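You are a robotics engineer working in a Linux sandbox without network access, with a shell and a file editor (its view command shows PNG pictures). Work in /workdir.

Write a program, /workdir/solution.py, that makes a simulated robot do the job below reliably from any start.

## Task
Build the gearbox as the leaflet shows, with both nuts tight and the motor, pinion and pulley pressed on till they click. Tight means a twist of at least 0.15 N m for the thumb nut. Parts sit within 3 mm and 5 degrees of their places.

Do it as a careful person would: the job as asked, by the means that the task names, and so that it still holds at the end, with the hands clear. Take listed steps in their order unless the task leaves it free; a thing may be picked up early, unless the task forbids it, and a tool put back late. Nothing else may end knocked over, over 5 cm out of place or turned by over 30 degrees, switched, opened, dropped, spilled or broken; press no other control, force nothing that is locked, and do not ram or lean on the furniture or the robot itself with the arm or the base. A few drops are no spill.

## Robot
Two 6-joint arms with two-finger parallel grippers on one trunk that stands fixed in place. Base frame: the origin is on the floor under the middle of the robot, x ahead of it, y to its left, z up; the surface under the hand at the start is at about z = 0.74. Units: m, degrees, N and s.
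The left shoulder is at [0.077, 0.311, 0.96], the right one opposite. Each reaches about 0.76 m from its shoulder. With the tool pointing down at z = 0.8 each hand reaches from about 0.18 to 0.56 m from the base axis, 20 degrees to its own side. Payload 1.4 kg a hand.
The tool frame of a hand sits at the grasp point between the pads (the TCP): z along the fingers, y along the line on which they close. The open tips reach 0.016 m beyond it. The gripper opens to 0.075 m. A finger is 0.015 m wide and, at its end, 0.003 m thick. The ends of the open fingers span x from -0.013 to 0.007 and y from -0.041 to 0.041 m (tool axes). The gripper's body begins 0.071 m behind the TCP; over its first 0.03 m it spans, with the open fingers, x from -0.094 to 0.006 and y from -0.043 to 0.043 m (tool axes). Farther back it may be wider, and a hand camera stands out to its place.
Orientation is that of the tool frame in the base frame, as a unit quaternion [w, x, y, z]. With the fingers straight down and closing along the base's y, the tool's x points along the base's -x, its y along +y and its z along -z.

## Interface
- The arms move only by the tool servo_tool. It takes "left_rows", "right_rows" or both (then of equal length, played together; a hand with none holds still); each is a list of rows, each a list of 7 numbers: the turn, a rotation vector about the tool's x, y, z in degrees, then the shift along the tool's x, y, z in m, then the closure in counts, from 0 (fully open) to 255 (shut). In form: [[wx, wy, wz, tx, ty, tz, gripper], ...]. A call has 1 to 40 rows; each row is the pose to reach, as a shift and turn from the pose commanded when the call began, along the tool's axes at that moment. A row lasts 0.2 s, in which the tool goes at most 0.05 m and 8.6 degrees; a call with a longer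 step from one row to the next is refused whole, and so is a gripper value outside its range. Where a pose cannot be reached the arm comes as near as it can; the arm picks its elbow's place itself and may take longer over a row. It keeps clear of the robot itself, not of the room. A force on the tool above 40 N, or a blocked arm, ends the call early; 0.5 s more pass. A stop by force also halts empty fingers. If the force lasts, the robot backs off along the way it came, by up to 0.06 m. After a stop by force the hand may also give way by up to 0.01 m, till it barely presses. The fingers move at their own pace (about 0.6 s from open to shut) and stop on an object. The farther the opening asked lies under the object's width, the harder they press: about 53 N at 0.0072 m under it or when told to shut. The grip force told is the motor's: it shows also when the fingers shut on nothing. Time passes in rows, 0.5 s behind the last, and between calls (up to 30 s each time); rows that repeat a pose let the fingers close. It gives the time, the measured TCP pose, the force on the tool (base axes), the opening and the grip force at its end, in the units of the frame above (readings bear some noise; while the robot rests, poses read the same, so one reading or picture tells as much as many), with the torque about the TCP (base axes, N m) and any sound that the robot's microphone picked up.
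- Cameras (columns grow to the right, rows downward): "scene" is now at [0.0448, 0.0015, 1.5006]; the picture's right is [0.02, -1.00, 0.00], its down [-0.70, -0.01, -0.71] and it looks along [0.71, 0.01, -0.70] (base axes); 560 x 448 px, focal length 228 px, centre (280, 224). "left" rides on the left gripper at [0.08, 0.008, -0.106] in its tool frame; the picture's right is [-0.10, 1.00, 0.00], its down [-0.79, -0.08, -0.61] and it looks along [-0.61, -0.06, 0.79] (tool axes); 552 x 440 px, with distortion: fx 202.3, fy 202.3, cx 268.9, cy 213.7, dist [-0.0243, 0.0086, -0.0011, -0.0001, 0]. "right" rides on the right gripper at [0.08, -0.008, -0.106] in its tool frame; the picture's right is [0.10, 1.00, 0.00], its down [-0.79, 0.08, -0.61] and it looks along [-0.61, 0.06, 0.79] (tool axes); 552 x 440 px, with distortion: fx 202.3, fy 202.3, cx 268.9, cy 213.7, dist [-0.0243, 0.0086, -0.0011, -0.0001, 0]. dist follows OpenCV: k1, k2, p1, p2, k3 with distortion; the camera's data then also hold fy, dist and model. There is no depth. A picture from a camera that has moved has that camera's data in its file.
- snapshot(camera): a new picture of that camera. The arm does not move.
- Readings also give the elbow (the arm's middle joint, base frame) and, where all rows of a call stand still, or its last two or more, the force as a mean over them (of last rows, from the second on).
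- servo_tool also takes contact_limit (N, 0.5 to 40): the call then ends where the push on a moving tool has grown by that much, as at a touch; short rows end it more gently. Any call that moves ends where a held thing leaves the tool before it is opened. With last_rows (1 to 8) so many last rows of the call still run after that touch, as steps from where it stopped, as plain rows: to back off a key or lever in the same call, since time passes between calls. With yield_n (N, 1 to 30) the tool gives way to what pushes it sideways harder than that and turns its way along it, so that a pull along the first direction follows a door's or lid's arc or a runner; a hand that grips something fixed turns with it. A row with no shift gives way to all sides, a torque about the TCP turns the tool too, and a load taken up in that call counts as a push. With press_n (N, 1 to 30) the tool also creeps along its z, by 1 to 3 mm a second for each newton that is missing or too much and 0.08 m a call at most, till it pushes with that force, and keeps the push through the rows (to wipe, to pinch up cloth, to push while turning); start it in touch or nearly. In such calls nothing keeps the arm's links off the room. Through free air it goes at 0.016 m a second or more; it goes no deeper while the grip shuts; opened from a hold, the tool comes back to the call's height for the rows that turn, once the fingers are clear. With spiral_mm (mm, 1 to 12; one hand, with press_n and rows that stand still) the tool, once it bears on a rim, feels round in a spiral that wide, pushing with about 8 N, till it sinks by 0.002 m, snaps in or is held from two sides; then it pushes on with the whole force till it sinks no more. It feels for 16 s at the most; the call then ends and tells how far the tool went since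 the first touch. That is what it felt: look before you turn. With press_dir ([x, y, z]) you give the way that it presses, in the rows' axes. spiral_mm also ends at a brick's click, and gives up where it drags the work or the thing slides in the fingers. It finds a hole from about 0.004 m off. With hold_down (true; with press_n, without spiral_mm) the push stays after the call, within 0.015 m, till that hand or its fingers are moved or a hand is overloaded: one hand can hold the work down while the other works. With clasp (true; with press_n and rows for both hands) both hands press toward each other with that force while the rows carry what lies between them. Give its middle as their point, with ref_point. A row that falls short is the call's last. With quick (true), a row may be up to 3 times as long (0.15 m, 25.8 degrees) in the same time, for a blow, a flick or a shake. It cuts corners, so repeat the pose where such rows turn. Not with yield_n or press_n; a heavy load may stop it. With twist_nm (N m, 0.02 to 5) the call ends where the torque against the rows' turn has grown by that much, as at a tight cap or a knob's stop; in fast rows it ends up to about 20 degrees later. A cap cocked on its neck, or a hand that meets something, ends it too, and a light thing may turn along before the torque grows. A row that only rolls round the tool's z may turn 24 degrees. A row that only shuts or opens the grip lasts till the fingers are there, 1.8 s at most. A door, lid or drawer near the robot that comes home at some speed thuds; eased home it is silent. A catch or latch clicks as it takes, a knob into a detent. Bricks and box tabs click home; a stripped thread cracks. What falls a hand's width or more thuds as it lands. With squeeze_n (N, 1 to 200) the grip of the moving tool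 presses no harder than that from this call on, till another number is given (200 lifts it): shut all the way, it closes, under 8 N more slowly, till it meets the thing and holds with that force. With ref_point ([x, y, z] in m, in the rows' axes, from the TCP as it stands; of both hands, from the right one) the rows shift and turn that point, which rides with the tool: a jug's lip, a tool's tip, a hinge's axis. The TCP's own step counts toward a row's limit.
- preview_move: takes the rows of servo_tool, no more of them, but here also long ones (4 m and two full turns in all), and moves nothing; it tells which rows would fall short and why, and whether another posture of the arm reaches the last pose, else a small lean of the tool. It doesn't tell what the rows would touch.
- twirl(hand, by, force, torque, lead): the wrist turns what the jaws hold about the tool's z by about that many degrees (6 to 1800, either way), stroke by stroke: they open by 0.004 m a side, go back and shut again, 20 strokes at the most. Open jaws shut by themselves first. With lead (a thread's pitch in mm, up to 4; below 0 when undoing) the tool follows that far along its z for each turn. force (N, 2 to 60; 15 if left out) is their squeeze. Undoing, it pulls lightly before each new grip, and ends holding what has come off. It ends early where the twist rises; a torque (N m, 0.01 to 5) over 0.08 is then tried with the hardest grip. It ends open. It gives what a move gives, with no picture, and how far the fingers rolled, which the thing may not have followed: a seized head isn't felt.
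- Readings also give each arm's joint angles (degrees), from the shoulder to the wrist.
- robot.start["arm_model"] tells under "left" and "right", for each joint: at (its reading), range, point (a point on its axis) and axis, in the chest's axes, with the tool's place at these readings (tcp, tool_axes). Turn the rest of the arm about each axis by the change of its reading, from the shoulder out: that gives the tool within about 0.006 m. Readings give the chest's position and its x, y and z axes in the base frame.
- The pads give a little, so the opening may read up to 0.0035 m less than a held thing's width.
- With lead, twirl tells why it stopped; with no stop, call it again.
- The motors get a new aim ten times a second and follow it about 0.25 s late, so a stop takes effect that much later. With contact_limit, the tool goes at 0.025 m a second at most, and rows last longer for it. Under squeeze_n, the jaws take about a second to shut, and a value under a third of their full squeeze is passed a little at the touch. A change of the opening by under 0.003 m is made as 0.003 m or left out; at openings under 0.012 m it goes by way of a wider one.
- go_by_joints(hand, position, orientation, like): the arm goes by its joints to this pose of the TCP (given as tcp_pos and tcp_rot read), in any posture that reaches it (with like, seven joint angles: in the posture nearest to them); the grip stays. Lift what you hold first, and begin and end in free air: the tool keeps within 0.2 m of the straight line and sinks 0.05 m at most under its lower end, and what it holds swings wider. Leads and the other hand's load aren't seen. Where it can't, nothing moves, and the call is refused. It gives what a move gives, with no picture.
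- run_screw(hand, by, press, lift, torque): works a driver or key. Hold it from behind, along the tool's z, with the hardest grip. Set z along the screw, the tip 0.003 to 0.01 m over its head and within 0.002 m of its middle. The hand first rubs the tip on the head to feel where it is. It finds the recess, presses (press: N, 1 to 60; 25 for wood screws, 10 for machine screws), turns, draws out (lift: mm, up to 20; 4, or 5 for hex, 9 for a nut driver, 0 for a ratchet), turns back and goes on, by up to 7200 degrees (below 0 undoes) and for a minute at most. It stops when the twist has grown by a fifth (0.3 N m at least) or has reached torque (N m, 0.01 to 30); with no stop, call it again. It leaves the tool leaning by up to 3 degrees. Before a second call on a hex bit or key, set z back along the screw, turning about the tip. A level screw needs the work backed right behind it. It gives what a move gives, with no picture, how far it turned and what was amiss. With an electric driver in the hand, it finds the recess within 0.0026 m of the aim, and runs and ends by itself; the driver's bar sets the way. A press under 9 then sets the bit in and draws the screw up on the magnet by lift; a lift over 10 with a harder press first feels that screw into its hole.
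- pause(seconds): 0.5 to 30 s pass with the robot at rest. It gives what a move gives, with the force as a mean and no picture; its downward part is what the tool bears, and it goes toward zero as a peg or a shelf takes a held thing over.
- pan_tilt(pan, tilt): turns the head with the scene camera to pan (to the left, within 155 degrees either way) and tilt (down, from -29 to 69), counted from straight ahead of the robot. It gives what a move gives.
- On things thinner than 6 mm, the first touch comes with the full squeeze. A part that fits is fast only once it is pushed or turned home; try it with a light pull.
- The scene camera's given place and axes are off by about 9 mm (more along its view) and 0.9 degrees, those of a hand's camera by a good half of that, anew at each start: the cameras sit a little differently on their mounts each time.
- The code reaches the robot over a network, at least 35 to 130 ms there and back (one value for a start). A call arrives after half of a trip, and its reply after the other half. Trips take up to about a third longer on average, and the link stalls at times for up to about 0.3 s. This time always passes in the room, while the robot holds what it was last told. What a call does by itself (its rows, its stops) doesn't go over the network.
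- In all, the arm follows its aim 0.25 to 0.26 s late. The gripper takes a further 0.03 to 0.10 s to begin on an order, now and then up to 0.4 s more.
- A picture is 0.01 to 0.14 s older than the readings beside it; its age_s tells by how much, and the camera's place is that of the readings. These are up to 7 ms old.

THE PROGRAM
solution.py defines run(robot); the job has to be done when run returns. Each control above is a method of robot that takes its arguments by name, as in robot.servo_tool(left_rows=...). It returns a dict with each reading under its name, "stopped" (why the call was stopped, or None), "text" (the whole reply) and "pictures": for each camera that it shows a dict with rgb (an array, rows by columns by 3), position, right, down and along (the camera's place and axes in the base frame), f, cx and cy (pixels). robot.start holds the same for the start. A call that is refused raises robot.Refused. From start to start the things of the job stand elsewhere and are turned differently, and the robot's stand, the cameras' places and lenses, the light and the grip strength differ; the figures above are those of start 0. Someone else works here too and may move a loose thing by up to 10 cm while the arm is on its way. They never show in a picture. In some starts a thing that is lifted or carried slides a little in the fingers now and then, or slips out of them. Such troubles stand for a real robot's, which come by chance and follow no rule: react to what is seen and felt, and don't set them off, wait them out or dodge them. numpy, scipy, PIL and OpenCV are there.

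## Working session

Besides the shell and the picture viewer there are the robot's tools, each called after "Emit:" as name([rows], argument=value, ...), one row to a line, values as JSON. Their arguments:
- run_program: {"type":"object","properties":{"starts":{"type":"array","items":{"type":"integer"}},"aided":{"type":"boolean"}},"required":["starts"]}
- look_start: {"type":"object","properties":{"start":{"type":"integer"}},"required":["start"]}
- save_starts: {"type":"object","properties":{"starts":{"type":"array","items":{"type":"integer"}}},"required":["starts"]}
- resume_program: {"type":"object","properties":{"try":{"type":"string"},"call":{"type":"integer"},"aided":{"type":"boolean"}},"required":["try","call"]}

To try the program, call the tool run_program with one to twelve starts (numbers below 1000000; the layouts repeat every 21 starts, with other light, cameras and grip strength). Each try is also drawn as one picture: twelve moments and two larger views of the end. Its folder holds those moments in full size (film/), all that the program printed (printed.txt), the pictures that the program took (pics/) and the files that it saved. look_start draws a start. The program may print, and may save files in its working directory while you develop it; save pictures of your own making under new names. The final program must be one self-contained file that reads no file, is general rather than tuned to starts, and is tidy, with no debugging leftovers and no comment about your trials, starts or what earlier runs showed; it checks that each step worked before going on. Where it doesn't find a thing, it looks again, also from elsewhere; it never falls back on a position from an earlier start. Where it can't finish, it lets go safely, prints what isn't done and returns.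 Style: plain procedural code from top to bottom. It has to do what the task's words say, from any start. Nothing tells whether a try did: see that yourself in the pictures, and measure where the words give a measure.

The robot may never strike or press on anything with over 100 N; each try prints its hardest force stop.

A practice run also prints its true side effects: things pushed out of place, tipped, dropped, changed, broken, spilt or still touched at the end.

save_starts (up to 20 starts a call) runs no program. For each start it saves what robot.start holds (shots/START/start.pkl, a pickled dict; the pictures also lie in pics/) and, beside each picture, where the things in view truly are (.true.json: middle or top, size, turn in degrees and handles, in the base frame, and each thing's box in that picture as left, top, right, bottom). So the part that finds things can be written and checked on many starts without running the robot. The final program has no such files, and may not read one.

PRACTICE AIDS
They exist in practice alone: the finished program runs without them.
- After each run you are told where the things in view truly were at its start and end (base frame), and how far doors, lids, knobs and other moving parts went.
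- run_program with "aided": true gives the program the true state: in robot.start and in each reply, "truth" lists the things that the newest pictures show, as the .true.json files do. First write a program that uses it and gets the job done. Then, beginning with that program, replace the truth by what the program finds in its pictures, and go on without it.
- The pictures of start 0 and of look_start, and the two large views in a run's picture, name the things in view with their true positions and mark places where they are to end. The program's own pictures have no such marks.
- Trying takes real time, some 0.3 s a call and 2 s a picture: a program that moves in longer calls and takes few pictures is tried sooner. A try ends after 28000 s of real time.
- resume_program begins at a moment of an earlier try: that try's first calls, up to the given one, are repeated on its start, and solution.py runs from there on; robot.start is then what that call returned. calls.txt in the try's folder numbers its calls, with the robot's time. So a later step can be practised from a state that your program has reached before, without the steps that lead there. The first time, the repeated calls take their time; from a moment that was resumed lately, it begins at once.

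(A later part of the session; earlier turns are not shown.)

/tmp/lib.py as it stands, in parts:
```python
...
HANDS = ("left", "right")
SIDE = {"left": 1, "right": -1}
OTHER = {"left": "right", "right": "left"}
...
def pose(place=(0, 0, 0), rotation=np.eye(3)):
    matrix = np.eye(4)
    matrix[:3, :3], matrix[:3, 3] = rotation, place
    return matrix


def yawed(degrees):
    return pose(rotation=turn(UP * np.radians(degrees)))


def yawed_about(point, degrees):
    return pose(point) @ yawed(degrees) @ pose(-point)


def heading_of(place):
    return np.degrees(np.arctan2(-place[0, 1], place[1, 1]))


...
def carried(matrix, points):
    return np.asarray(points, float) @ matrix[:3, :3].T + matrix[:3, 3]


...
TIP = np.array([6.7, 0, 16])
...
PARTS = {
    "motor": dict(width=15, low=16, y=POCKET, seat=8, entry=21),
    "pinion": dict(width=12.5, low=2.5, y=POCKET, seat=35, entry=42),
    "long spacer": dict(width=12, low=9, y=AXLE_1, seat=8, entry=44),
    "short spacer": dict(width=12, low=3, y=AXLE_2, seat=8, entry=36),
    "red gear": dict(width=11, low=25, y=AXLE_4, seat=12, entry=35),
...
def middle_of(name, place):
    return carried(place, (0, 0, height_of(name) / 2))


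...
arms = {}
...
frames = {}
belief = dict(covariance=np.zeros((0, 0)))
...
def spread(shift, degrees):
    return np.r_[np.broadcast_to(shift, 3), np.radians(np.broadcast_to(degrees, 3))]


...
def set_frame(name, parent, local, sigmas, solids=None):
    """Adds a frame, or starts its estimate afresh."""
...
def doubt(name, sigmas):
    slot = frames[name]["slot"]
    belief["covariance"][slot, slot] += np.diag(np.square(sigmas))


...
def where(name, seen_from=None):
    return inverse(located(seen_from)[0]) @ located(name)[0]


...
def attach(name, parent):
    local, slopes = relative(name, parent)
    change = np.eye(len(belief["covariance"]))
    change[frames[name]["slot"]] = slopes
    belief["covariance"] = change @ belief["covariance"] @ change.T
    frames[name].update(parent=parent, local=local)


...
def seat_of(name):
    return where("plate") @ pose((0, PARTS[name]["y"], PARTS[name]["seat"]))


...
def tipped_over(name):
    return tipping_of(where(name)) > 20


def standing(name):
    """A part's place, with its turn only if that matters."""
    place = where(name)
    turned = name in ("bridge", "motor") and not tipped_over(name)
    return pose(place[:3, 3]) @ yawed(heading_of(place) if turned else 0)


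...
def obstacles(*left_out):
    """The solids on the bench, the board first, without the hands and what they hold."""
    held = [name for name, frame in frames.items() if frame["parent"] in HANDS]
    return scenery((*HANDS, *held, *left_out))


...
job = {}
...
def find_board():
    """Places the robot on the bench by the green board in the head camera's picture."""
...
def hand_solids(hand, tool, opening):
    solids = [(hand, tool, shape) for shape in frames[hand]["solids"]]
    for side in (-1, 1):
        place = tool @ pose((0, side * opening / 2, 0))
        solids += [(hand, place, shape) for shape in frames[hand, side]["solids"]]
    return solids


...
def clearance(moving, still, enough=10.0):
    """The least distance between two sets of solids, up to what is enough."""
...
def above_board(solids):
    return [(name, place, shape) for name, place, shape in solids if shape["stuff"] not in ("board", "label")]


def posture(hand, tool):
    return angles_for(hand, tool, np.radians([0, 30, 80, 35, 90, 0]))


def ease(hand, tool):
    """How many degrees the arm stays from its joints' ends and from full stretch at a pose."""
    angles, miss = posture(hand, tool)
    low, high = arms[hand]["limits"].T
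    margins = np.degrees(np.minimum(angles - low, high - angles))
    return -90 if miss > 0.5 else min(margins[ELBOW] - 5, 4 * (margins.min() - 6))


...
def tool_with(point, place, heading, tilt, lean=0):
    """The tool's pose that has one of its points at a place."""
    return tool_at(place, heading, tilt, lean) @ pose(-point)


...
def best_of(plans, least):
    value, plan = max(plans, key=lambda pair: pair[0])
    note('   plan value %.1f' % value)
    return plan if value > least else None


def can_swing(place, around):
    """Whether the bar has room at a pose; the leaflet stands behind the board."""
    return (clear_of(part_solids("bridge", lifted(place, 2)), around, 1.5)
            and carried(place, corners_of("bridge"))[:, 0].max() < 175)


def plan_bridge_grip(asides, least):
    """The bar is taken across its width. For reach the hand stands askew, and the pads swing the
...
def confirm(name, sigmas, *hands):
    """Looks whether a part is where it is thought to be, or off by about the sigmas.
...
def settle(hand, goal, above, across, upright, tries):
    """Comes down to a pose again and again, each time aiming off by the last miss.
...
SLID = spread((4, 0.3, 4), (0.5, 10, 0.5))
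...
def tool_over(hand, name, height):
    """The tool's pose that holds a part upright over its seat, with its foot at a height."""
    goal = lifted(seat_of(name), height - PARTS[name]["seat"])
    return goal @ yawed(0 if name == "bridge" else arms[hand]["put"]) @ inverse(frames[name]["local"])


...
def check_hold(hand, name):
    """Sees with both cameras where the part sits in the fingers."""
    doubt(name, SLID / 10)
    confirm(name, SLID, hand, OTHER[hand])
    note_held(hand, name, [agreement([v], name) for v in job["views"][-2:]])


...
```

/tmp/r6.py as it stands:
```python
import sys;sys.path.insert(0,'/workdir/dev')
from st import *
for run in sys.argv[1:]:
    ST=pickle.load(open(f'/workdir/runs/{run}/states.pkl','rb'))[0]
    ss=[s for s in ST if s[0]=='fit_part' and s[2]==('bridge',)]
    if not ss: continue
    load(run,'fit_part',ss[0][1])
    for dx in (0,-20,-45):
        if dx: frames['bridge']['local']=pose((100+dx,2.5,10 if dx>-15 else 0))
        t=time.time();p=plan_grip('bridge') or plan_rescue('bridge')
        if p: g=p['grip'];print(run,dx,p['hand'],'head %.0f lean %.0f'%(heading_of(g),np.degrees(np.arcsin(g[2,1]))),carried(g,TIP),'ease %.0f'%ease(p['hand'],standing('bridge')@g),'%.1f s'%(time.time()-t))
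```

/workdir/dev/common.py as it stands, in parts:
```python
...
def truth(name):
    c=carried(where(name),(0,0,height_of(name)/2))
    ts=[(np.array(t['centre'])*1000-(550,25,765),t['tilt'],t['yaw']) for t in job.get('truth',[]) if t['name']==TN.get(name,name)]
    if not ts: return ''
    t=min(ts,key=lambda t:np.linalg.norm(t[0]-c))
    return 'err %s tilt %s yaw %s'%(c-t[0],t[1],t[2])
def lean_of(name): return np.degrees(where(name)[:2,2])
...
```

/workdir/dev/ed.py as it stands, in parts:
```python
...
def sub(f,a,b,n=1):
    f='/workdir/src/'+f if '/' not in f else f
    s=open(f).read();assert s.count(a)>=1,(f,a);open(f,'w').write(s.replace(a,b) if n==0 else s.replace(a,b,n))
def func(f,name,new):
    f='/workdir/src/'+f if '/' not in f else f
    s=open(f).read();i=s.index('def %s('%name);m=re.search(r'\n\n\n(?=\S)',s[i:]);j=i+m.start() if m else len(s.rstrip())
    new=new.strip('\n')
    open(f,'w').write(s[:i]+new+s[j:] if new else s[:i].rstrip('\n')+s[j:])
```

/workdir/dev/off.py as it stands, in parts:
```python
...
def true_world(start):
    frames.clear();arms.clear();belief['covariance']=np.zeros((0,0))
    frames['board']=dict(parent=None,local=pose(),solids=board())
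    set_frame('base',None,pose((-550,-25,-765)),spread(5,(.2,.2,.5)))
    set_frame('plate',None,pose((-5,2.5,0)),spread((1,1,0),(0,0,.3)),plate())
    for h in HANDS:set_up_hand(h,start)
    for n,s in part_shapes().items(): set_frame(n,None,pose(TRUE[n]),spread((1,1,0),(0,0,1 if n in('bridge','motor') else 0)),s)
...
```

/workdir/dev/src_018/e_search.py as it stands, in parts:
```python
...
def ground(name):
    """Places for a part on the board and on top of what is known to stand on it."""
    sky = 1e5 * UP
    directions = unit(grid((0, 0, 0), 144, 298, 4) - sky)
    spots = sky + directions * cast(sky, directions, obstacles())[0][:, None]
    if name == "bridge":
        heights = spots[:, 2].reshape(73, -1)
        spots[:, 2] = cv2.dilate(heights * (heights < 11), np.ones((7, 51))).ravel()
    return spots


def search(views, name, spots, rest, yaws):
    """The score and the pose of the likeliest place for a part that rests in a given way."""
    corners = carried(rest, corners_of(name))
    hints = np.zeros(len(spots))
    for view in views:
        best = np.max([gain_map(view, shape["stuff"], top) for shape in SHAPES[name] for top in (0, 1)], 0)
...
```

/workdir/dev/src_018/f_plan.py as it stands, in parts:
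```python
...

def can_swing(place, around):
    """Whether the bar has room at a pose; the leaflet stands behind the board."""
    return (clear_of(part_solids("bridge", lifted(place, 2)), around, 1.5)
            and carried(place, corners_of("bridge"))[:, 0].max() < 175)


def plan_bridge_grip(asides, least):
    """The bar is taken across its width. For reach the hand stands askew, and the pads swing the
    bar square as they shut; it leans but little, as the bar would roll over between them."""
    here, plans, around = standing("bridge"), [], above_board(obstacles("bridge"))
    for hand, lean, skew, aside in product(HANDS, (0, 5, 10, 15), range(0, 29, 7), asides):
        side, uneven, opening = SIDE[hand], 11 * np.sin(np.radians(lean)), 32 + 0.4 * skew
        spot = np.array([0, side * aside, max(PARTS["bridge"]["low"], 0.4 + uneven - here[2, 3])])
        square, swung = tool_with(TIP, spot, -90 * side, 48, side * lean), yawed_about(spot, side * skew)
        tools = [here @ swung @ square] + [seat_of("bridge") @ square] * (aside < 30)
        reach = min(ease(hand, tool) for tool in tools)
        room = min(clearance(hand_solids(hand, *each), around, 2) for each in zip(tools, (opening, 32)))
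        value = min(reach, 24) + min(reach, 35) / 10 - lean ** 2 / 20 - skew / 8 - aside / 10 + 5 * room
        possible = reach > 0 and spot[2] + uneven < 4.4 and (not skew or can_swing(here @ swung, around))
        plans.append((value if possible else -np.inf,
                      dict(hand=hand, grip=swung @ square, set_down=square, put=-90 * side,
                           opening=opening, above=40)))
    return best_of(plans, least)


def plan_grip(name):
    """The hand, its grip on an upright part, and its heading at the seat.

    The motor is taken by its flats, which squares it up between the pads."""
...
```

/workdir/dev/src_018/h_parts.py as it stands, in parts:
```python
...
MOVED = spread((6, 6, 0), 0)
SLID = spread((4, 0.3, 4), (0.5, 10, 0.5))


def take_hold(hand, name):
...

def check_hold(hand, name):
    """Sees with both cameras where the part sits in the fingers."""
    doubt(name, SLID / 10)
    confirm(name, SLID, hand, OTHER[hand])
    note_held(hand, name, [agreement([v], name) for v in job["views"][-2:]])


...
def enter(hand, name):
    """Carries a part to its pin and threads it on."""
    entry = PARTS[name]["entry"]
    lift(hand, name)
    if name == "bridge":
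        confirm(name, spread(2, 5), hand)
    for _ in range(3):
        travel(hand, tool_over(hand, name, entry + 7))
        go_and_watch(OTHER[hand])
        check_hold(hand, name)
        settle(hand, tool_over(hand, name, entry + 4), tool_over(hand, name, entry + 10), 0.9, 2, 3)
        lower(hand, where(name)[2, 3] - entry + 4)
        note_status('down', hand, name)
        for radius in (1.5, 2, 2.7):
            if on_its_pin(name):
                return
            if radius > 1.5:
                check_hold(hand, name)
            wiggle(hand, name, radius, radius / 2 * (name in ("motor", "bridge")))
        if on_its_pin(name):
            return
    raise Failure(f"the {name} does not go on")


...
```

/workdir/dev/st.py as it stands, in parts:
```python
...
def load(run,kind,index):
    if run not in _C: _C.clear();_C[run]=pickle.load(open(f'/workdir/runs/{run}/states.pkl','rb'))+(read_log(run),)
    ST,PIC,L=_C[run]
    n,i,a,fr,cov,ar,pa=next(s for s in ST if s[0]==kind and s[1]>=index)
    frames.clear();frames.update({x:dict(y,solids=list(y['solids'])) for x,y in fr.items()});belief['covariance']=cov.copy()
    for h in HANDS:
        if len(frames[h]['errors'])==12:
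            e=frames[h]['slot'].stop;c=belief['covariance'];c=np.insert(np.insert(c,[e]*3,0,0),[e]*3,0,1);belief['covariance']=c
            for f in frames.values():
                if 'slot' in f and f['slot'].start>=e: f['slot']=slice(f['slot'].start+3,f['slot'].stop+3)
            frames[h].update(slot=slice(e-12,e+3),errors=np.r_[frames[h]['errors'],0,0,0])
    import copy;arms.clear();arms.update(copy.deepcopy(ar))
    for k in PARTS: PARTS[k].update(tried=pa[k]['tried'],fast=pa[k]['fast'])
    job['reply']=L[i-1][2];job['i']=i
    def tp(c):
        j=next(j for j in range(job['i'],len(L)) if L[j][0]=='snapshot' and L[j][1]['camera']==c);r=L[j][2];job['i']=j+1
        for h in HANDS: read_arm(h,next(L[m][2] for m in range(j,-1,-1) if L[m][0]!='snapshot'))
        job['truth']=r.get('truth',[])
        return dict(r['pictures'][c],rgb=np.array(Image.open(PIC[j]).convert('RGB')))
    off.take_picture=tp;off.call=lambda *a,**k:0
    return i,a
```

```bash
cd /workdir; cat > /tmp/r7.py <<'E'
import sys;sys.path.insert(0,'/workdir/dev')
from st import *
import off
combos=[(0,0,0),(0,0,25),(5,0,25),(0,14,25),(0,21,25),(0,28,25),(0,35,15),(5,28,25),(5,35,15),(10,28,25),(10,35,15),(20,0,25)]
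print('   ',combos)
for k in range(20):
    st=pickle.load(open(f'/workdir/shots/{k}/start.pkl','rb'))
    tj=json.load(open(glob.glob(f'/workdir/shots/{k}/pics/*scene.true.json')[0]))
    true_world(st)
    T=[t for t in (tj if isinstance(tj,list) else tj.get('things',tj)) if 'plate' in t['name']]
    row=[]
    for lean,skew,aside in combos:
        r=[]
        for hand in HANDS:
            side=SIDE[hand];spot=np.array([0,side*aside,-4.]);sq=tool_with(TIP,spot,-90*side,48,side*lean)
            t=standing('bridge')@yawed_about(spot,side*skew)@sq
            a,m=posture(hand,t);r.append(np.degrees(a[2]) if m<.5 else 0)
        row.append(max(r))
    print(k,np.round(row).astype(int),np.round(st['chest position'],3),T[0]['centre'] if T else '')
E
python3 /tmp/r7.py 2>&1 | tail -24
```

```text
    [(0, 0, 0), (0, 0, 25), (5, 0, 25), (0, 14, 25), (0, 21, 25), (0, 28, 25), (0, 35, 15), (5, 28, 25), (5, 35, 15), (10, 28, 25), (10, 35, 15), (20, 0, 25)]
0 [ 0  0  0  0 23 42 50 52 57 60 62 47] [0.   0.   0.96] [0.545, 0.028, 0.797]
1 [ 0  0  0  0 23 42 50 52 57 60 62 47] [0.   0.   0.96] 
2 [ 0  0  0  0 23 42 50 52 57 60 62 47] [-0.   -0.    0.96] 
3 [ 0  0  0  0 23 42 50 52 57 60 62 47] [ 0.   -0.    0.96] 
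4 [ 0  0  0  0 23 42 50 52 56 60 62 47] [-0.   -0.    0.96] [0.545, 0.028, 0.797]
5 [ 0  0  0  0 23 42 50 52 56 60 62 47] [0.   0.   0.96] 
6 [ 0  0  0  0 23 42 50 52 57 60 62 47] [-0.    0.    0.96] 
7 [ 0  0  0  0 23 42 50 52 57 60 62 47] [ 0.   -0.    0.96] 
8 [ 0  0  0  0 23 42 50 52 56 60 62 47] [-0.   -0.    0.96] 
9 [ 0  0  0  0 23 42 50 52 56 60 62 47] [-0.    0.    0.96] 
10 [ 0  0  0  0 23 42 50 52 57 60 62 47] [0.   0.   0.96] 
11 [ 0  0  0  0 23 42 50 52 56 60 62 47] [-0.   -0.    0.96] 
12 [ 0  0  0  0 23 42 50 52 56 60 62 47] [0.   0.   0.96] 
13 [ 0  0  0  0 23 42 50 52 57 60 62 47] [ 0.   -0.    0.96] 
14 [ 0  0  0  0 23 42 50 52 57 60 62 47] [-0.   -0.    0.96] 
15 [ 0  0  0  0 23 42 50 52 57 60 62 47] [0.   0.   0.96] 
16 [ 0  0  0  0 23 42 50 52 57 60 62 47] [ 0.   -0.    0.96] 
17 [ 0  0  0  0 23 42 50 52 57 60 62 47] [ 0.   -0.    0.96] 
18 [ 0  0  0  0 23 42 50 52 57 60 62 47] [-0.   -0.    0.96] 
19 [ 0  0  0  0 23 42 50 52 57 60 62 47] [0.   0.   0.96] 
```

```bash
cd /workdir; cat > /tmp/r7.py <<'E'
import sys;sys.path.insert(0,'/workdir/dev')
from st import *
import off
def world(k):
    st=pickle.load(open(f'/workdir/shots/{k}/start.pkl','rb'))
    true_world(st);off.call=lambda *a,**k:0;off.take_picture=lambda c:st['pictures'][c]
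    find_board()
if __name__=='__main__':
  combos=[(0,0,0),(0,0,25),(5,0,25),(0,14,25),(0,21,25),(0,28,25),(0,35,15),(5,28,25),(5,35,15),(10,28,25),(10,35,15),(20,0,25)]
  print('   ',combos)
  for k in range(20):
    try: world(k)
    except Exception as e: print(k,e);continue
    row=[]
    for lean,skew,aside in combos:
        r=[]
        for hand in HANDS:
            side=SIDE[hand];spot=np.array([0,side*aside,-4.]);sq=tool_with(TIP,spot,-90*side,48,side*lean)
            t=standing('bridge')@yawed_about(spot,side*skew)@sq
            a,m=posture(hand,t);r.append(np.degrees(a[2]) if m<.5 else 0)
        row.append(max(r))
    print(k,np.round(row).astype(int),where('base')[:3,3].round(),'%.1f'%heading_of(where('base')))
E
python3 /tmp/r7.py 2>&1 | tail -24
```

```text
    [(0, 0, 0), (0, 0, 25), (5, 0, 25), (0, 14, 25), (0, 21, 25), (0, 28, 25), (0, 35, 15), (5, 28, 25), (5, 35, 15), (10, 28, 25), (10, 35, 15), (20, 0, 25)]
0 [ 0  0  0  0 25 44 51 53 58 61 63 48] [-549.  -30. -764.] 0.3
1 [ 0  0  0  0 30 45 52 55 59 62 64 50] [-549.  -30. -765.] 0.1
2 [ 0  0  0  0  0 39 47 49 54 58 60 44] [-553.  -24. -764.] 0.1
3 [ 0  0  0  0 31 46 53 55 59 62 65 50] [-543.  -31. -764.] 0.5
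4 [ 0  0  0  0 33 47 53 56 60 63 65 51] [-544.  -29. -765.] -0.1
5 [ 0  0  0  0  0 39 47 50 54 58 60 44] [-551.  -26. -762.] 0.4
6 [ 0  0  0  0 19 42 50 52 57 60 63 47] [-548.  -30. -766.] 0.5
7 [ 0  0  0  0 26 43 50 53 57 60 62 48] [-554.  -20. -763.] -1.3
8 [ 0  0  0  0 34 48 55 57 61 64 67 52] [-543.  -34. -764.] 0.4
9 [ 0  0  0  0 33 47 54 56 60 63 65 51] [-544.  -31. -763.] -0.1
10 [ 0  0  0  0 21 43 50 53 57 60 63 47] [-551.  -31. -763.] 0.1
11 [ 0  0  0  0 29 45 52 54 58 61 64 49] [-548.  -26. -766.] 0.1
12 [ 0  0  0  0 16 40 48 50 55 58 61 45] [-553.  -26. -763.] 0.1
13 [ 0  0  0  0  0 40 48 50 55 58 61 45] [-550.  -31. -765.] 0.8
14 [ 0  0  0  0  0 39 47 50 54 58 61 44] [-554.  -27. -764.] 0.2
15 [ 0  0  0  0 20 42 49 52 56 60 62 47] [-550.  -27. -766.] 0.3
16 [ 0  0  0  0 26 43 50 53 57 60 63 48] [-549.  -26. -765.] -0.1
17 [ 0  0  0  0  0 37 46 49 54 58 60 43] [-554.  -30. -765.] 0.6
18 [ 0  0  0  0 17 41 49 51 56 59 62 46] [-551.  -33. -764.] 0.3
19 [ 0  0  0  0 21 42 49 52 56 59 62 47] [-548.  -24. -766.] 0.7
```

```bash
cd /workdir; cat > /tmp/r8.py <<'E'
import sys;sys.path.insert(0,'/workdir/dev')
from st import *
import off
off.note=lambda *a:0
def show(tag):
    B=where('bridge');print(tag,truth('bridge'),'roll %.1f pitch %.1f yaw %.1f'%(*lean_of('bridge'),heading_of(B)),'sig',np.sqrt(np.diag(belief['covariance'])[frames['bridge']['slot']])*np.repeat([1,57.3],3))
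for d0,d1 in (((0,0),(0,0)),(((4,.3,4),(3,2,3)),(0,0)),(((4,.3,4),(3,2,3)),((1,.1,1),(1,1,1))),((0,0),((3,.1,3),(2,2,2)))):
    print(d0,d1)
    load('018_start35','confirm',13)
    doubt('bridge',spread(*d0));show('before')
    confirm('bridge',spread(2,5),'right');show('lift')
    for i in (15,22,25,29):
        job['i']=i
        doubt('bridge',spread(*d1))
        doubt('bridge',SLID/10);confirm('bridge',SLID,'right','left');show(' hold %d'%i)
E
python3 /tmp/r8.py
```

```text
(0, 0) (0, 0)
before  roll 0.1 pitch 0.2 yaw -0.6 sig [0.62 0.19 0.79 0.77 1.01 0.88]
lift err [ 0.32 -2.16  0.97] tilt 5 yaw -92.0 roll 4.3 pitch 1.7 yaw -1.8 sig [0.37 0.17 0.55 0.39 0.1  0.47]
 hold 15 err [ 0.19 -1.81  0.61] tilt 4 yaw -91.0 roll 3.7 pitch 0.2 yaw -1.1 sig [0.31 0.12 0.42 0.26 0.09 0.31]
 hold 22 err [ 0.06 -0.54  0.57] tilt 4 yaw -91.0 roll 2.9 pitch 0.1 yaw -1.2 sig [0.28 0.09 0.38 0.21 0.09 0.25]
 hold 25 err [ 0.23 -0.47 -0.15] tilt 6 yaw -90.0 roll 3.6 pitch 0.0 yaw -0.4 sig [0.26 0.08 0.35 0.19 0.09 0.22]
 hold 29 err [-0.22  0.17  0.51] tilt 6 yaw -91.0 roll 2.6 pitch 0.1 yaw -0.9 sig [0.28 0.08 0.37 0.18 0.09 0.2 ]
((4, 0.3, 4), (3, 2, 3)) (0, 0)
before err [-3.39 -3.61  5.57] tilt 6 yaw -91.0 roll 0.1 pitch 0.2 yaw -0.6 sig [4.05 0.35 4.08 3.1  2.24 3.13]
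lift err [-0.32 -1.22  0.92] tilt 5 yaw -92.0 roll 3.8 pitch 1.7 yaw -1.4 sig [0.47 0.21 0.71 0.44 0.12 0.55]
 hold 15 err [-0.19 -1.47  0.58] tilt 4 yaw -91.0 roll 3.2 pitch 0.2 yaw -0.8 sig [0.32 0.12 0.43 0.25 0.09 0.29]
 hold 22 err [-0.23 -0.37  0.57] tilt 4 yaw -91.0 roll 2.4 pitch 0.1 yaw -1.0 sig [0.28 0.1  0.38 0.2  0.09 0.23]
 hold 25 err [-0.01 -0.47 -0.11] tilt 6 yaw -90.0 roll 3.3 pitch 0.0 yaw -0.3 sig [0.28 0.09 0.38 0.18 0.09 0.21]
 hold 29 err [-0.39 -0.    0.49] tilt 6 yaw -91.0 roll 2.3 pitch 0.1 yaw -0.9 sig [0.29 0.08 0.37 0.18 0.09 0.2 ]
((4, 0.3, 4), (3, 2, 3)) ((1, 0.1, 1), (1, 1, 1))
before err [-3.39 -3.61  5.57] tilt 6 yaw -91.0 roll 0.1 pitch 0.2 yaw -0.6 sig [4.05 0.35 4.08 3.1  2.24 3.13]
lift err [-0.32 -1.22  0.92] tilt 5 yaw -92.0 roll 3.8 pitch 1.7 yaw -1.4 sig [0.47 0.21 0.71 0.44 0.12 0.55]
 hold 15 err [-0.09 -1.21  0.56] tilt 4 yaw -91.0 roll 3.3 pitch 0.2 yaw -0.7 sig [0.33 0.13 0.45 0.28 0.1  0.32]
 hold 22 err [-0.09 -0.02  0.54] tilt 4 yaw -91.0 roll 2.9 pitch 0.0 yaw -0.8 sig [0.32 0.11 0.43 0.27 0.09 0.31]
 hold 25 err [ 0.13  0.19 -0.26] tilt 6 yaw -90.0 roll 4.9 pitch -0.0 yaw -0.2 sig [0.28 0.1  0.36 0.27 0.09 0.32]
 hold 29 err [-0.26  0.22  0.44] tilt 6 yaw -91.0 roll 4.8 pitch 0.1 yaw -0.6 sig [0.38 0.1  0.52 0.27 0.1  0.32]
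(0, 0) ((3, 0.1, 3), (2, 2, 2))
before err [-3.39 -3.61  5.57] tilt 6 yaw -91.0 roll 0.1 pitch 0.2 yaw -0.6 sig [0.62 0.19 0.79 0.77 1.01 0.88]
lift err [ 0.32 -2.16  0.97] tilt 5 yaw -92.0 roll 4.3 pitch 1.7 yaw -1.8 sig [0.37 0.17 0.55 0.39 0.1  0.47]
 hold 15 err [ 0.32 -0.64  0.59] tilt 4 yaw -91.0 roll 4.6 pitch 0.1 yaw -0.9 sig [0.35 0.12 0.47 0.29 0.1  0.34]
 hold 22 err [0.24 0.62 0.59] tilt 4 yaw -91.0 roll 4.0 pitch -0.1 yaw -1.0 sig [0.36 0.11 0.49 0.31 0.1  0.37]
 hold 25 err [ 0.4  -0.13 -0.12] tilt 6 yaw -90.0 roll 6.3 pitch -0.1 yaw -0.3 sig [0.27 0.1  0.35 0.29 0.09 0.34]
 hold 29 err [-0.04  0.1   0.51] tilt 6 yaw -91.0 roll 6.1 pitch 0.0 yaw -0.8 sig [0.43 0.1  0.59 0.31 0.11 0.37]
```

```bash
cd /workdir; cat > /tmp/r8.py <<'E'
import sys;sys.path.insert(0,'/workdir/dev')
from st import *
import off
off.note=lambda *a:0
def show(tag):
    B=where('bridge');print(tag,truth('bridge'),'roll %.1f pitch %.1f yaw %.1f'%(*lean_of('bridge'),heading_of(B)),'sig',np.sqrt(np.diag(belief['covariance'])[frames['bridge']['slot']])*np.repeat([1,57.3],3))
BAR=spread((4,0.3,4),(4,4,4))
for d0,k in ((((0,0),),10),((((3,0,3),3),),10),((((3,0,3),3),),4),((((3,0,3),3),),2)):
    print(d0,k)
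    load('018_start35','confirm',12)
    doubt('bridge',spread(*d0[0]))
    confirm('bridge',BAR,'right');show('lift')
    for i in (14,21,24,28,35,38,42,49,54):
        job['i']=i
        doubt('bridge',BAR/k);confirm('bridge',BAR,'right','left');show(' hold %d'%i)
E
python3 /tmp/r8.py | cut -c1-100
```

```text
((0, 0),) 10
lift err [-2.93 -2.43  2.01] tilt 6 yaw -119.0 roll 2.1 pitch 0.7 yaw -28.0 sig [0.48 0.18 0.68 0.77
 hold 14 err [-0.44 -0.4   0.65] tilt 5 yaw -92.0 roll 2.8 pitch 1.8 yaw -1.3 sig [0.33 0.14 0.43 0.
 hold 21 err [-0.33 -0.73  0.63] tilt 4 yaw -91.0 roll 2.4 pitch 0.2 yaw -0.6 sig [0.28 0.11 0.36 0.
 hold 24 err [-0.37  0.35  0.64] tilt 4 yaw -91.0 roll 2.0 pitch 0.0 yaw -0.7 sig [0.27 0.1  0.34 0.
 hold 28 err [-0.11  0.21 -0.14] tilt 6 yaw -90.0 roll 3.5 pitch -0.1 yaw -0.1 sig [0.27 0.09 0.35 0
 hold 35 err [-0.4   0.48  0.45] tilt 6 yaw -91.0 roll 3.3 pitch 0.1 yaw -0.6 sig [0.29 0.08 0.39 0.
 hold 38 err [-0.01  0.36  0.21] tilt 7 yaw -91.0 roll 4.0 pitch 0.0 yaw -0.6 sig [0.29 0.08 0.4  0.
 hold 42 err [-0.02 -0.32 -0.81] tilt 11 yaw -90.0 roll 4.5 pitch -1.0 yaw 0.0 sig [0.36 0.07 0.47 0
 hold 49 err [-0.2   0.06 -0.02] tilt 12 yaw -90.0 roll 4.3 pitch -0.2 yaw -0.5 sig [0.32 0.07 0.43 
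 hold 54 err [-0.24  1.07  0.78] tilt 16 yaw -90.0 roll 4.8 pitch 0.0 yaw -0.3 sig [0.33 0.07 0.43 0
(((3, 0, 3), 3),) 10
lift err [-3.27 -3.35  2.17] tilt 6 yaw -119.0 roll 4.6 pitch -0.5 yaw -28.0 sig [0.65 0.18 0.96 0.9
 hold 14 err [-0.36 -1.24  0.69] tilt 5 yaw -92.0 roll 3.6 pitch 1.8 yaw -1.4 sig [0.35 0.14 0.46 0.
 hold 21 err [-0.25 -1.5   0.63] tilt 4 yaw -91.0 roll 3.0 pitch 0.2 yaw -0.7 sig [0.29 0.1  0.39 0.
 hold 24 err [-0.28 -0.32  0.62] tilt 4 yaw -91.0 roll 2.4 pitch 0.1 yaw -0.8 sig [0.27 0.09 0.35 0.
 hold 28 err [-0.03 -0.36 -0.14] tilt 6 yaw -90.0 roll 3.8 pitch 0.0 yaw -0.1 sig [0.28 0.08 0.37 0.
 hold 35 err [-0.37 -0.11  0.5 ] tilt 6 yaw -91.0 roll 3.5 pitch 0.2 yaw -0.6 sig [0.28 0.08 0.37 0.
 hold 38 err [ 0.01 -0.22  0.25] tilt 7 yaw -91.0 roll 4.1 pitch 0.1 yaw -0.7 sig [0.29 0.07 0.39 0.
 hold 42 err [ 0.01 -0.86 -0.75] tilt 11 yaw -90.0 roll 4.7 pitch -1.0 yaw -0.0 sig [0.35 0.07 0.47 
 hold 49 err [-0.19 -0.5   0.09] tilt 12 yaw -90.0 roll 4.4 pitch -0.2 yaw -0.6 sig [0.35 0.07 0.49 
 hold 54 err [-0.23  0.47  0.91] tilt 16 yaw -90.0 roll 4.8 pitch 0.1 yaw -0.4 sig [0.35 0.07 0.48 0
(((3, 0, 3), 3),) 4
lift err [-3.27 -3.35  2.17] tilt 6 yaw -119.0 roll 4.6 pitch -0.5 yaw -28.0 sig [0.65 0.18 0.96 0.9
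 hold 14 err [-0.74 -3.14  1.34] tilt 5 yaw -92.0 roll 4.8 pitch 1.7 yaw -1.2 sig [0.42 0.16 0.6  0.
 hold 21 err [-0.57 -2.29  0.72] tilt 4 yaw -91.0 roll 3.6 pitch 0.2 yaw -0.6 sig [0.4  0.15 0.55 0.
 hold 24 err [-0.56 -0.35  0.67] tilt 4 yaw -91.0 roll 3.1 pitch 0.0 yaw -0.6 sig [0.36 0.14 0.49 0.
 hold 28 err [-0.27 -0.14 -0.13] tilt 6 yaw -90.0 roll 4.9 pitch -0.1 yaw 0.1 sig [0.36 0.12 0.49 0.
 hold 35 err [-0.53 -0.06  0.49] tilt 6 yaw -91.0 roll 4.9 pitch 0.1 yaw -0.5 sig [0.36 0.11 0.48 0.
 hold 38 err [-0.11 -0.45  0.27] tilt 7 yaw -91.0 roll 5.5 pitch 0.0 yaw -0.6 sig [0.37 0.1  0.5  0.
 hold 42 err [-0.14 -0.27 -0.07] tilt 11 yaw -90.0 roll 7.9 pitch -1.5 yaw -0.0 sig [0.42 0.09 0.6  
 hold 49 err [-0.09  0.23  0.1 ] tilt 12 yaw -90.0 roll 9.7 pitch -0.2 yaw -0.5 sig [0.42 0.09 0.59 
 hold 54 err [-0.63  0.61  0.89] tilt 16 yaw -90.0 roll 10.6 pitch 1.0 yaw -0.0 sig [0.46 0.09 0.64 
(((3, 0, 3), 3),) 2
lift err [-3.27 -3.35  2.17] tilt 6 yaw -119.0 roll 4.6 pitch -0.5 yaw -28.0 sig [0.65 0.18 0.96 0.9
 hold 14 err [-0.76 -1.34  0.83] tilt 5 yaw -92.0 roll 3.5 pitch 1.8 yaw -1.1 sig [0.38 0.17 0.52 0.
 hold 21 err [-0.51 -0.93  0.65] tilt 4 yaw -91.0 roll 3.6 pitch 0.1 yaw -0.4 sig [0.38 0.17 0.49 0.
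 hold 24 err [-0.33  0.27  0.58] tilt 4 yaw -91.0 roll 3.1 pitch -0.0 yaw -0.7 sig [0.36 0.15 0.47 0
 hold 28 err [ 0.11  0.34 -0.18] tilt 6 yaw -90.0 roll 6.0 pitch -0.1 yaw -0.1 sig [0.29 0.12 0.36 0
 hold 35 err [-0.27 -0.05  0.45] tilt 6 yaw -91.0 roll 5.3 pitch 0.1 yaw -0.6 sig [0.4  0.11 0.54 0.
 hold 38 err [ 0.03 -0.46  0.27] tilt 7 yaw -91.0 roll 5.7 pitch 0.0 yaw -0.7 sig [0.41 0.11 0.56 0.
 hold 42 err [-0.02 -0.75  0.37] tilt 11 yaw -90.0 roll 10.1 pitch -1.8 yaw -0.1 sig [0.39 0.11 0.57
 hold 49 err [-0.04 -0.06  0.08] tilt 12 yaw -90.0 roll 11.0 pitch -0.2 yaw -0.5 sig [0.45 0.11 0.64
 hold 54 err [-0.46  1.15  0.35] tilt 16 yaw -90.0 roll 14.1 pitch 1.1 yaw -0.0 sig [0.51 0.11 0.7  
```

```bash
cd /workdir; cat > /tmp/e.py <<'E'
import sys;sys.path.insert(0,'/workdir/dev')
from ed import *
func('f_plan','plan_bridge_grip','''def plan_bridge_grip(asides, least):
    """The bar is taken across its width. For reach the hand stands askew and short of it, and the
    pads draw it round as they shut. The hand leans but little, or the bar would roll over."""
    here, plans, around = standing("bridge"), [], above_board(obstacles("bridge"))
    draws = (0, 0), (7, 7), (14, 6), (20, 2)
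    for hand, lean, (skew, short), aside in product(HANDS, (0, 5, 10, 15), draws, asides):
        side = SIDE[hand]
        drawn = pose((-short, 0, 0)) @ yawed(side * skew)
        opening = 32 + 2 * (short + (aside + 16) * np.sin(np.radians(skew)))
        uneven = opening / 2 * np.sin(np.radians(lean))
        spot = 0, side * aside, max(PARTS["bridge"]["low"], 0.6 + uneven - here[2, 3])
        square = tool_with(TIP, spot, -90 * side, 48, side * lean)
        tools = [here @ drawn @ square] + [seat_of("bridge") @ square] * (aside < 30)
        reach = min(ease(hand, tool) for tool in tools)
        room = min(clearance(hand_solids(hand, *each), around, 2) for each in zip(tools, (opening, 32)))
        value = min(reach, 24) + min(reach, 35) / 10 - lean ** 2 / 20 - skew / 8 - aside / 10 + 5 * room
        possible = reach > 0 and opening < 75 and spot[2] + uneven < 3.5
        plans.append((value if possible and (not skew or can_lie(here @ drawn, around)) else -np.inf,
                      dict(hand=hand, grip=drawn @ square, drawn=drawn, set_down=square, put=-90 * side,
                           opening=opening, above=40)))
    return best_of(plans, least)
''')
sub('f_plan','def can_swing(place, around):','def can_lie(place, around):')
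sub('h_parts','''    if name == "bridge":
        skew = (heading_of(where(hand)) - heading_of(place)) % 180 - 90
        frames[name]["local"] = yawed_about(carried(where(hand), TIP), skew) @ place
    if name == "bridge" or tipped_over(name):
        attach(name, hand)
        doubt(name, spread((1, 2, 1), 2))
        return
''','''    if name == "bridge":
        frames[name]["local"] = place @ arms[hand]["drawn"]
        attach(name, hand)
        local = frames[name]["local"]
        set_frame(name, hand, pose((0, -middle_of(name, local)[1], 0)) @ local, ROLLED)
        return
    if tipped_over(name):
        attach(name, hand)
        doubt(name, spread((1, 2, 1), 2))
        return
''')
sub('h_parts','''SLID = spread((4, 0.3, 4), (0.5, 10, 0.5))
''','''SLID = spread((4, 0.3, 4), (0.5, 10, 0.5))
ROLLED = spread((4, 0.4, 4), 4)
''')
sub('h_parts','''    doubt(name, SLID / 10)
    confirm(name, SLID, hand, OTHER[hand])
''','''    doubt(name, ROLLED / 2 if name == "bridge" else SLID / 10)
    confirm(name, ROLLED if name == "bridge" else SLID, hand, OTHER[hand])
''')
sub('h_parts','confirm(name, spread(2, 5), hand)','confirm(name, ROLLED, hand)')
sub('h_parts','''        check_hold(hand, name)
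        settle(hand, tool_over(hand, name, entry + 4), tool_over(hand, name, entry + 10), 0.9, 2, 3)
''','''        for _ in range(2 if name == "bridge" else 1):
            check_hold(hand, name)
            settle(hand, tool_over(hand, name, entry + 4), tool_over(hand, name, entry + 10), 0.9, 2, 3)
''')
E
cat dev/ed.py; python3 /tmp/e.py; python3 /tmp/r6.py 015_start21 015_start26 015_start35 016_start35 016_start37; grep -n "bridge" dev/mock.py | cut -c1-250
```

```text
import re
def sub(f,a,b,n=1):
    f='/workdir/src/'+f if '/' not in f else f
    s=open(f).read();assert s.count(a)>=1,(f,a);open(f,'w').write(s.replace(a,b) if n==0 else s.replace(a,b,n))
def func(f,name,new):
    f='/workdir/src/'+f if '/' not in f else f
    s=open(f).read();i=s.index('def %s('%name);m=re.search(r'\n\n\n(?=\S)',s[i:]);j=i+m.start() if m else len(s.rstrip())
    new=new.strip('\n')
    open(f,'w').write(s[:i]+new+s[j:] if new else s[:i].rstrip('\n')+s[j:])
      plan value 32.0
015_start21 0 right head 62 lean -5 [ 0.  0. -4.] ease 28 0.6 s
      plan value 26.5
015_start21 -20 right head 90 lean -10 [  0.   -25.     2.31] ease 22 0.5 s
      plan value 25.1
015_start21 -45 right head 90 lean -5 [  0.   -25.     1.36] ease 27 0.5 s
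      plan value 25.3
015_start35 0 right head 62 lean -10 [  0. -25.  -4.] ease 24 0.7 s
      plan value -inf
      plan value -2.4
015_start35 -20 right head 90 lean -10 [  0.   -75.     2.31] ease 0 1.3 s
      plan value -10.8
      plan value 24.3
015_start35 -45 right head 90 lean -10 [  0.   -75.     2.31] ease 28 0.9 s
      plan value 25.0
016_start35 0 right head 62 lean -10 [  0. -25.  -4.] ease 24 0.8 s
      plan value -inf
      plan value -inf
      plan value -7.8
      plan value 24.3
016_start35 -45 right head 90 lean -10 [  0.   -75.     2.31] ease 28 1.1 s
41:    rest=pose(rotation=turn((np.radians(RESTS[n][1]),0,0))) if n!='bridge' and (lying or R[2,2]<.9) else pose()
45:    x,y=P[n][:2,3];g=8 if abs(x+5)<35 and abs(y-2.5)<107 else 10 if n=='bridge' and abs(x-100)<14 else 0
93:                    if n=='bridge':Traceback (most recent call last):
  File "/tmp/e.py", line 3, in <module>
    func('f_plan','plan_bridge_grip','''def plan_bridge_grip(asides, least):
    ~~~~^^^^^^^^^^^^^^^^^^^^^^^^^^^^^^^^^^^^^^^^^^^^^^^^^^^^^^^^^^^^^^^^^^^^
        """The bar is taken across its width. For reach the hand stands askew and short of it, and the
        ^^^^^^^^^^^^^^^^^^^^^^^^^^^^^^^^^^^^^^^^^^^^^^^^^^^^^^^^^^^^^^^^^^^^^^^^^^^^^^^^^^^^^^^^^^^^^^
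    ...<18 lines>...
        return best_of(plans, least)
        ^^^^^^^^^^^^^^^^^^^^^^^^^^^^
    ''')
    ^^^^
  File "/workdir/dev/ed.py", line 7, in func
    s=open(f).read();i=s.index('def %s('%name);m=re.search(r'\n\n\n(?=\S)',s[i:]);j=i+m.start() if m else len(s.rstrip())
      ~~~~^^^
FileNotFoundError: [Errno 2] No such file or directory: '/workdir/src/f_plan'
```

```bash
cd /workdir; sed -i "s/'f_plan'/'f_plan.py'/; s/'h_parts'/'h_parts.py'/" /tmp/e.py; python3 /tmp/e.py; python3 /tmp/r6.py 015_start21 015_start26 015_start35 016_start35 016_start37; sed -n 85,105p dev/mock.py | cut -c1-250
```

```text
      plan value 31.1
015_start21 0 right head 76 lean -5 [-12.05 -24.26  -4.  ] ease 26 0.5 s
      plan value -inf
      plan value 17.6
015_start21 -20 right head 90 lean -5 [  0.   -75.     1.99] ease 15 0.8 s
      plan value 25.4
015_start21 -45 right head 90 lean -5 [  0.   -25.     1.99] ease 26 0.4 s
      plan value 25.8
015_start35 0 right head 70 lean -10 [-10.55 -23.49  -3.62] ease 23 0.6 s
      plan value -inf
      plan value -inf
      plan value -inf
      plan value 13.5
015_start35 -45 right head 90 lean -5 [  0.   -75.     1.99] ease 11 0.7 s
      plan value 25.5
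016_start35 0 right head 70 lean -10 [-10.55 -23.49  -3.62] ease 23 0.6 s
      plan value -inf
      plan value -inf
      plan value -inf
      plan value 12.8
016_start35 -45 right head 90 lean -5 [  0.   -75.     1.99] ease 11 0.8 s
        if h in held and want>a['gap']+1: del held[h];drop(n);S['mz']=0
    if h not in held:
        T=tool(h)
        if want<a['gap']:
            for n in P:
                c=carried(inverse(T)@P[n],np.vstack([s['ribs'] for s in SHAPES[n]]+[np.linspace(s['corners'],s['corners']*(1,1,0)+UP*s['middle'][2],4).reshape(-1,3) for s in SHAPES[n]]))
                m=(c[:,2]<16)&(c[:,2]>-6)&(c[:,0]<7)&(c[:,0]>-4.3-(16-c[:,2])*.9)&(abs(c[:,1])<a['gap']/2+1)
                if m.sum()>1 and np.ptp(c[m,1])>max(want,4):
                    if n=='bridge':
                        sk=(heading_of(T)-heading_of(P[n]))%180-90;P[n]=yawed_about(carried(T,TIP),sk)@P[n];print('MOCK swing %.0f'%sk)
                        c=carried(inverse(T)@P[n],np.array([(i*11,0,z) for i in(-1,1) for z in(0,5)]));m=np.ones(4,bool)
                    loc=inverse(T)@P[n];loc[1,3]-=(c[m,1].max()+c[m,1].min())/2;held[h]=n,loc;a['gap']=np.ptp(c[m,1])-1.5;S['from']=P[n][:3,3].copy();break
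        if h not in held: a['gap']=want
        for t in list(TR):
            kind,who=t.split(':')[:2]
            if kind=='move' and np.linalg.norm(T[:3,3]-P[who][:3,3])<70:
                TR.remove(t);print('MOCK',t);x,y,yaw=eval(t.split(':')[2]);P[who]=pose((x,y,0))@yawed(yaw);drop(who)
    # collisions of the hand
    T=tool(h);hs=[(h,T,s) for s in PALM[h]]+[(h,T@pose((0,sd*(a['gap']/2+1),0)),s) for sd in(-1,1) for s in FI[sd]]
    if T[2,3]<110:
        rest=[('b',pose(),s) for s in BO]+[('p',PL,s) for s in PLS]+[(n,P[n],s) for n in P for s in SHAPES[n] if n!=held.get(h,[0])[0]]
```

```bash
cd /workdir; sed -i 's/P\[n\]=yawed_about(carried(T,TIP),sk)@P\[n\]/P[n]=P[n]@yawed(sk)@pose((0,rng.normal()*2.5,0))/' dev/mock.py; python3 dev/res.py 016_start35 274 y2
```

```text
resume at call 273 ('bridge',) 291836
```

Emit:
resume_program(try="016_start35", call=273, aided=true)

```text
start 35: the program ran to its end; ended at 572 s after 49 calls; force stops 0; side effects: none; picture: runs/019_start35/film.png
truly, at the start (base frame, m): white double gear middle [0.547, 0.27, 0.772], turned -90.0 degrees; yellow double gear middle [0.629, 0.27, 0.772], turned -90.0 degrees; blue double gear middle [0.465, 0.27, 0.772], turned -90.0 degrees; red output gear middle [0.465, -0.22, 0.79], turned -90.0 degrees; long spacer middle [0.575, 0.19, 0.774], turned -90.0 degrees; short spacer middle [0.635, 0.19, 0.77], turned -90.0 degrees; pillar sleeve middle [0.575, -0.145, 0.785], turned -90.0 degrees; pillar sleeve middle [0.635, -0.145, 0.785], turned -90.0 degrees; bridge bar middle [0.65, 0.027, 0.777], turned -90.0 degrees; gearbox motor middle [0.455, 0.19, 0.782], turned -90.0 degrees; pinion gear middle [0.515, 0.19, 0.778], turned -90.0 degrees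; thumb nut middle [0.455, -0.145, 0.772], turned -90.0 degrees; thumb nut middle [0.515, -0.145, 0.772], turned -90.0 degrees; output pulley middle [0.56, -0.22, 0.771], turned -90.0 degrees
truly, at the end (base frame, m): white double gear middle [0.544, 0.067, 0.799], turned -140.0 degrees; yellow double gear middle [0.544, 0.04, 0.791], turned -140.0 degrees; blue double gear middle [0.544, 0.012, 0.783], turned -100.0 degrees; red output gear middle [0.544, -0.018, 0.802], turned -91.0 degrees; long spacer middle [0.544, 0.066, 0.782], turned -39.0 degrees; short spacer middle [0.544, 0.041, 0.778], turned -89.0 degrees; pillar sleeve middle [0.544, 0.121, 0.793], turned -97.0 degrees; pillar sleeve middle [0.544, -0.065, 0.793], turned -91.0 degrees; bridge bar middle [0.544, 0.027, 0.815], turned -90.0 degrees; gearbox motor middle [0.544, 0.09, 0.79], turned -90.0 degrees; pinion gear middle [0.544, 0.09, 0.805], turned -99.0 degrees; thumb nut middle [0.455, -0.145, 0.772], turned -90.0 degrees; thumb nut middle [0.515, -0.145, 0.772], turned -90.0 degrees; output pulley middle [0.56, -0.22, 0.771], turned -90.0 degrees; gearbox plate middle [0.544, 0.028, 0.797], turned -90.0 degrees; gearbox board middle [0.55, 0.025, 0.759], turned -90.0 degrees
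True
```

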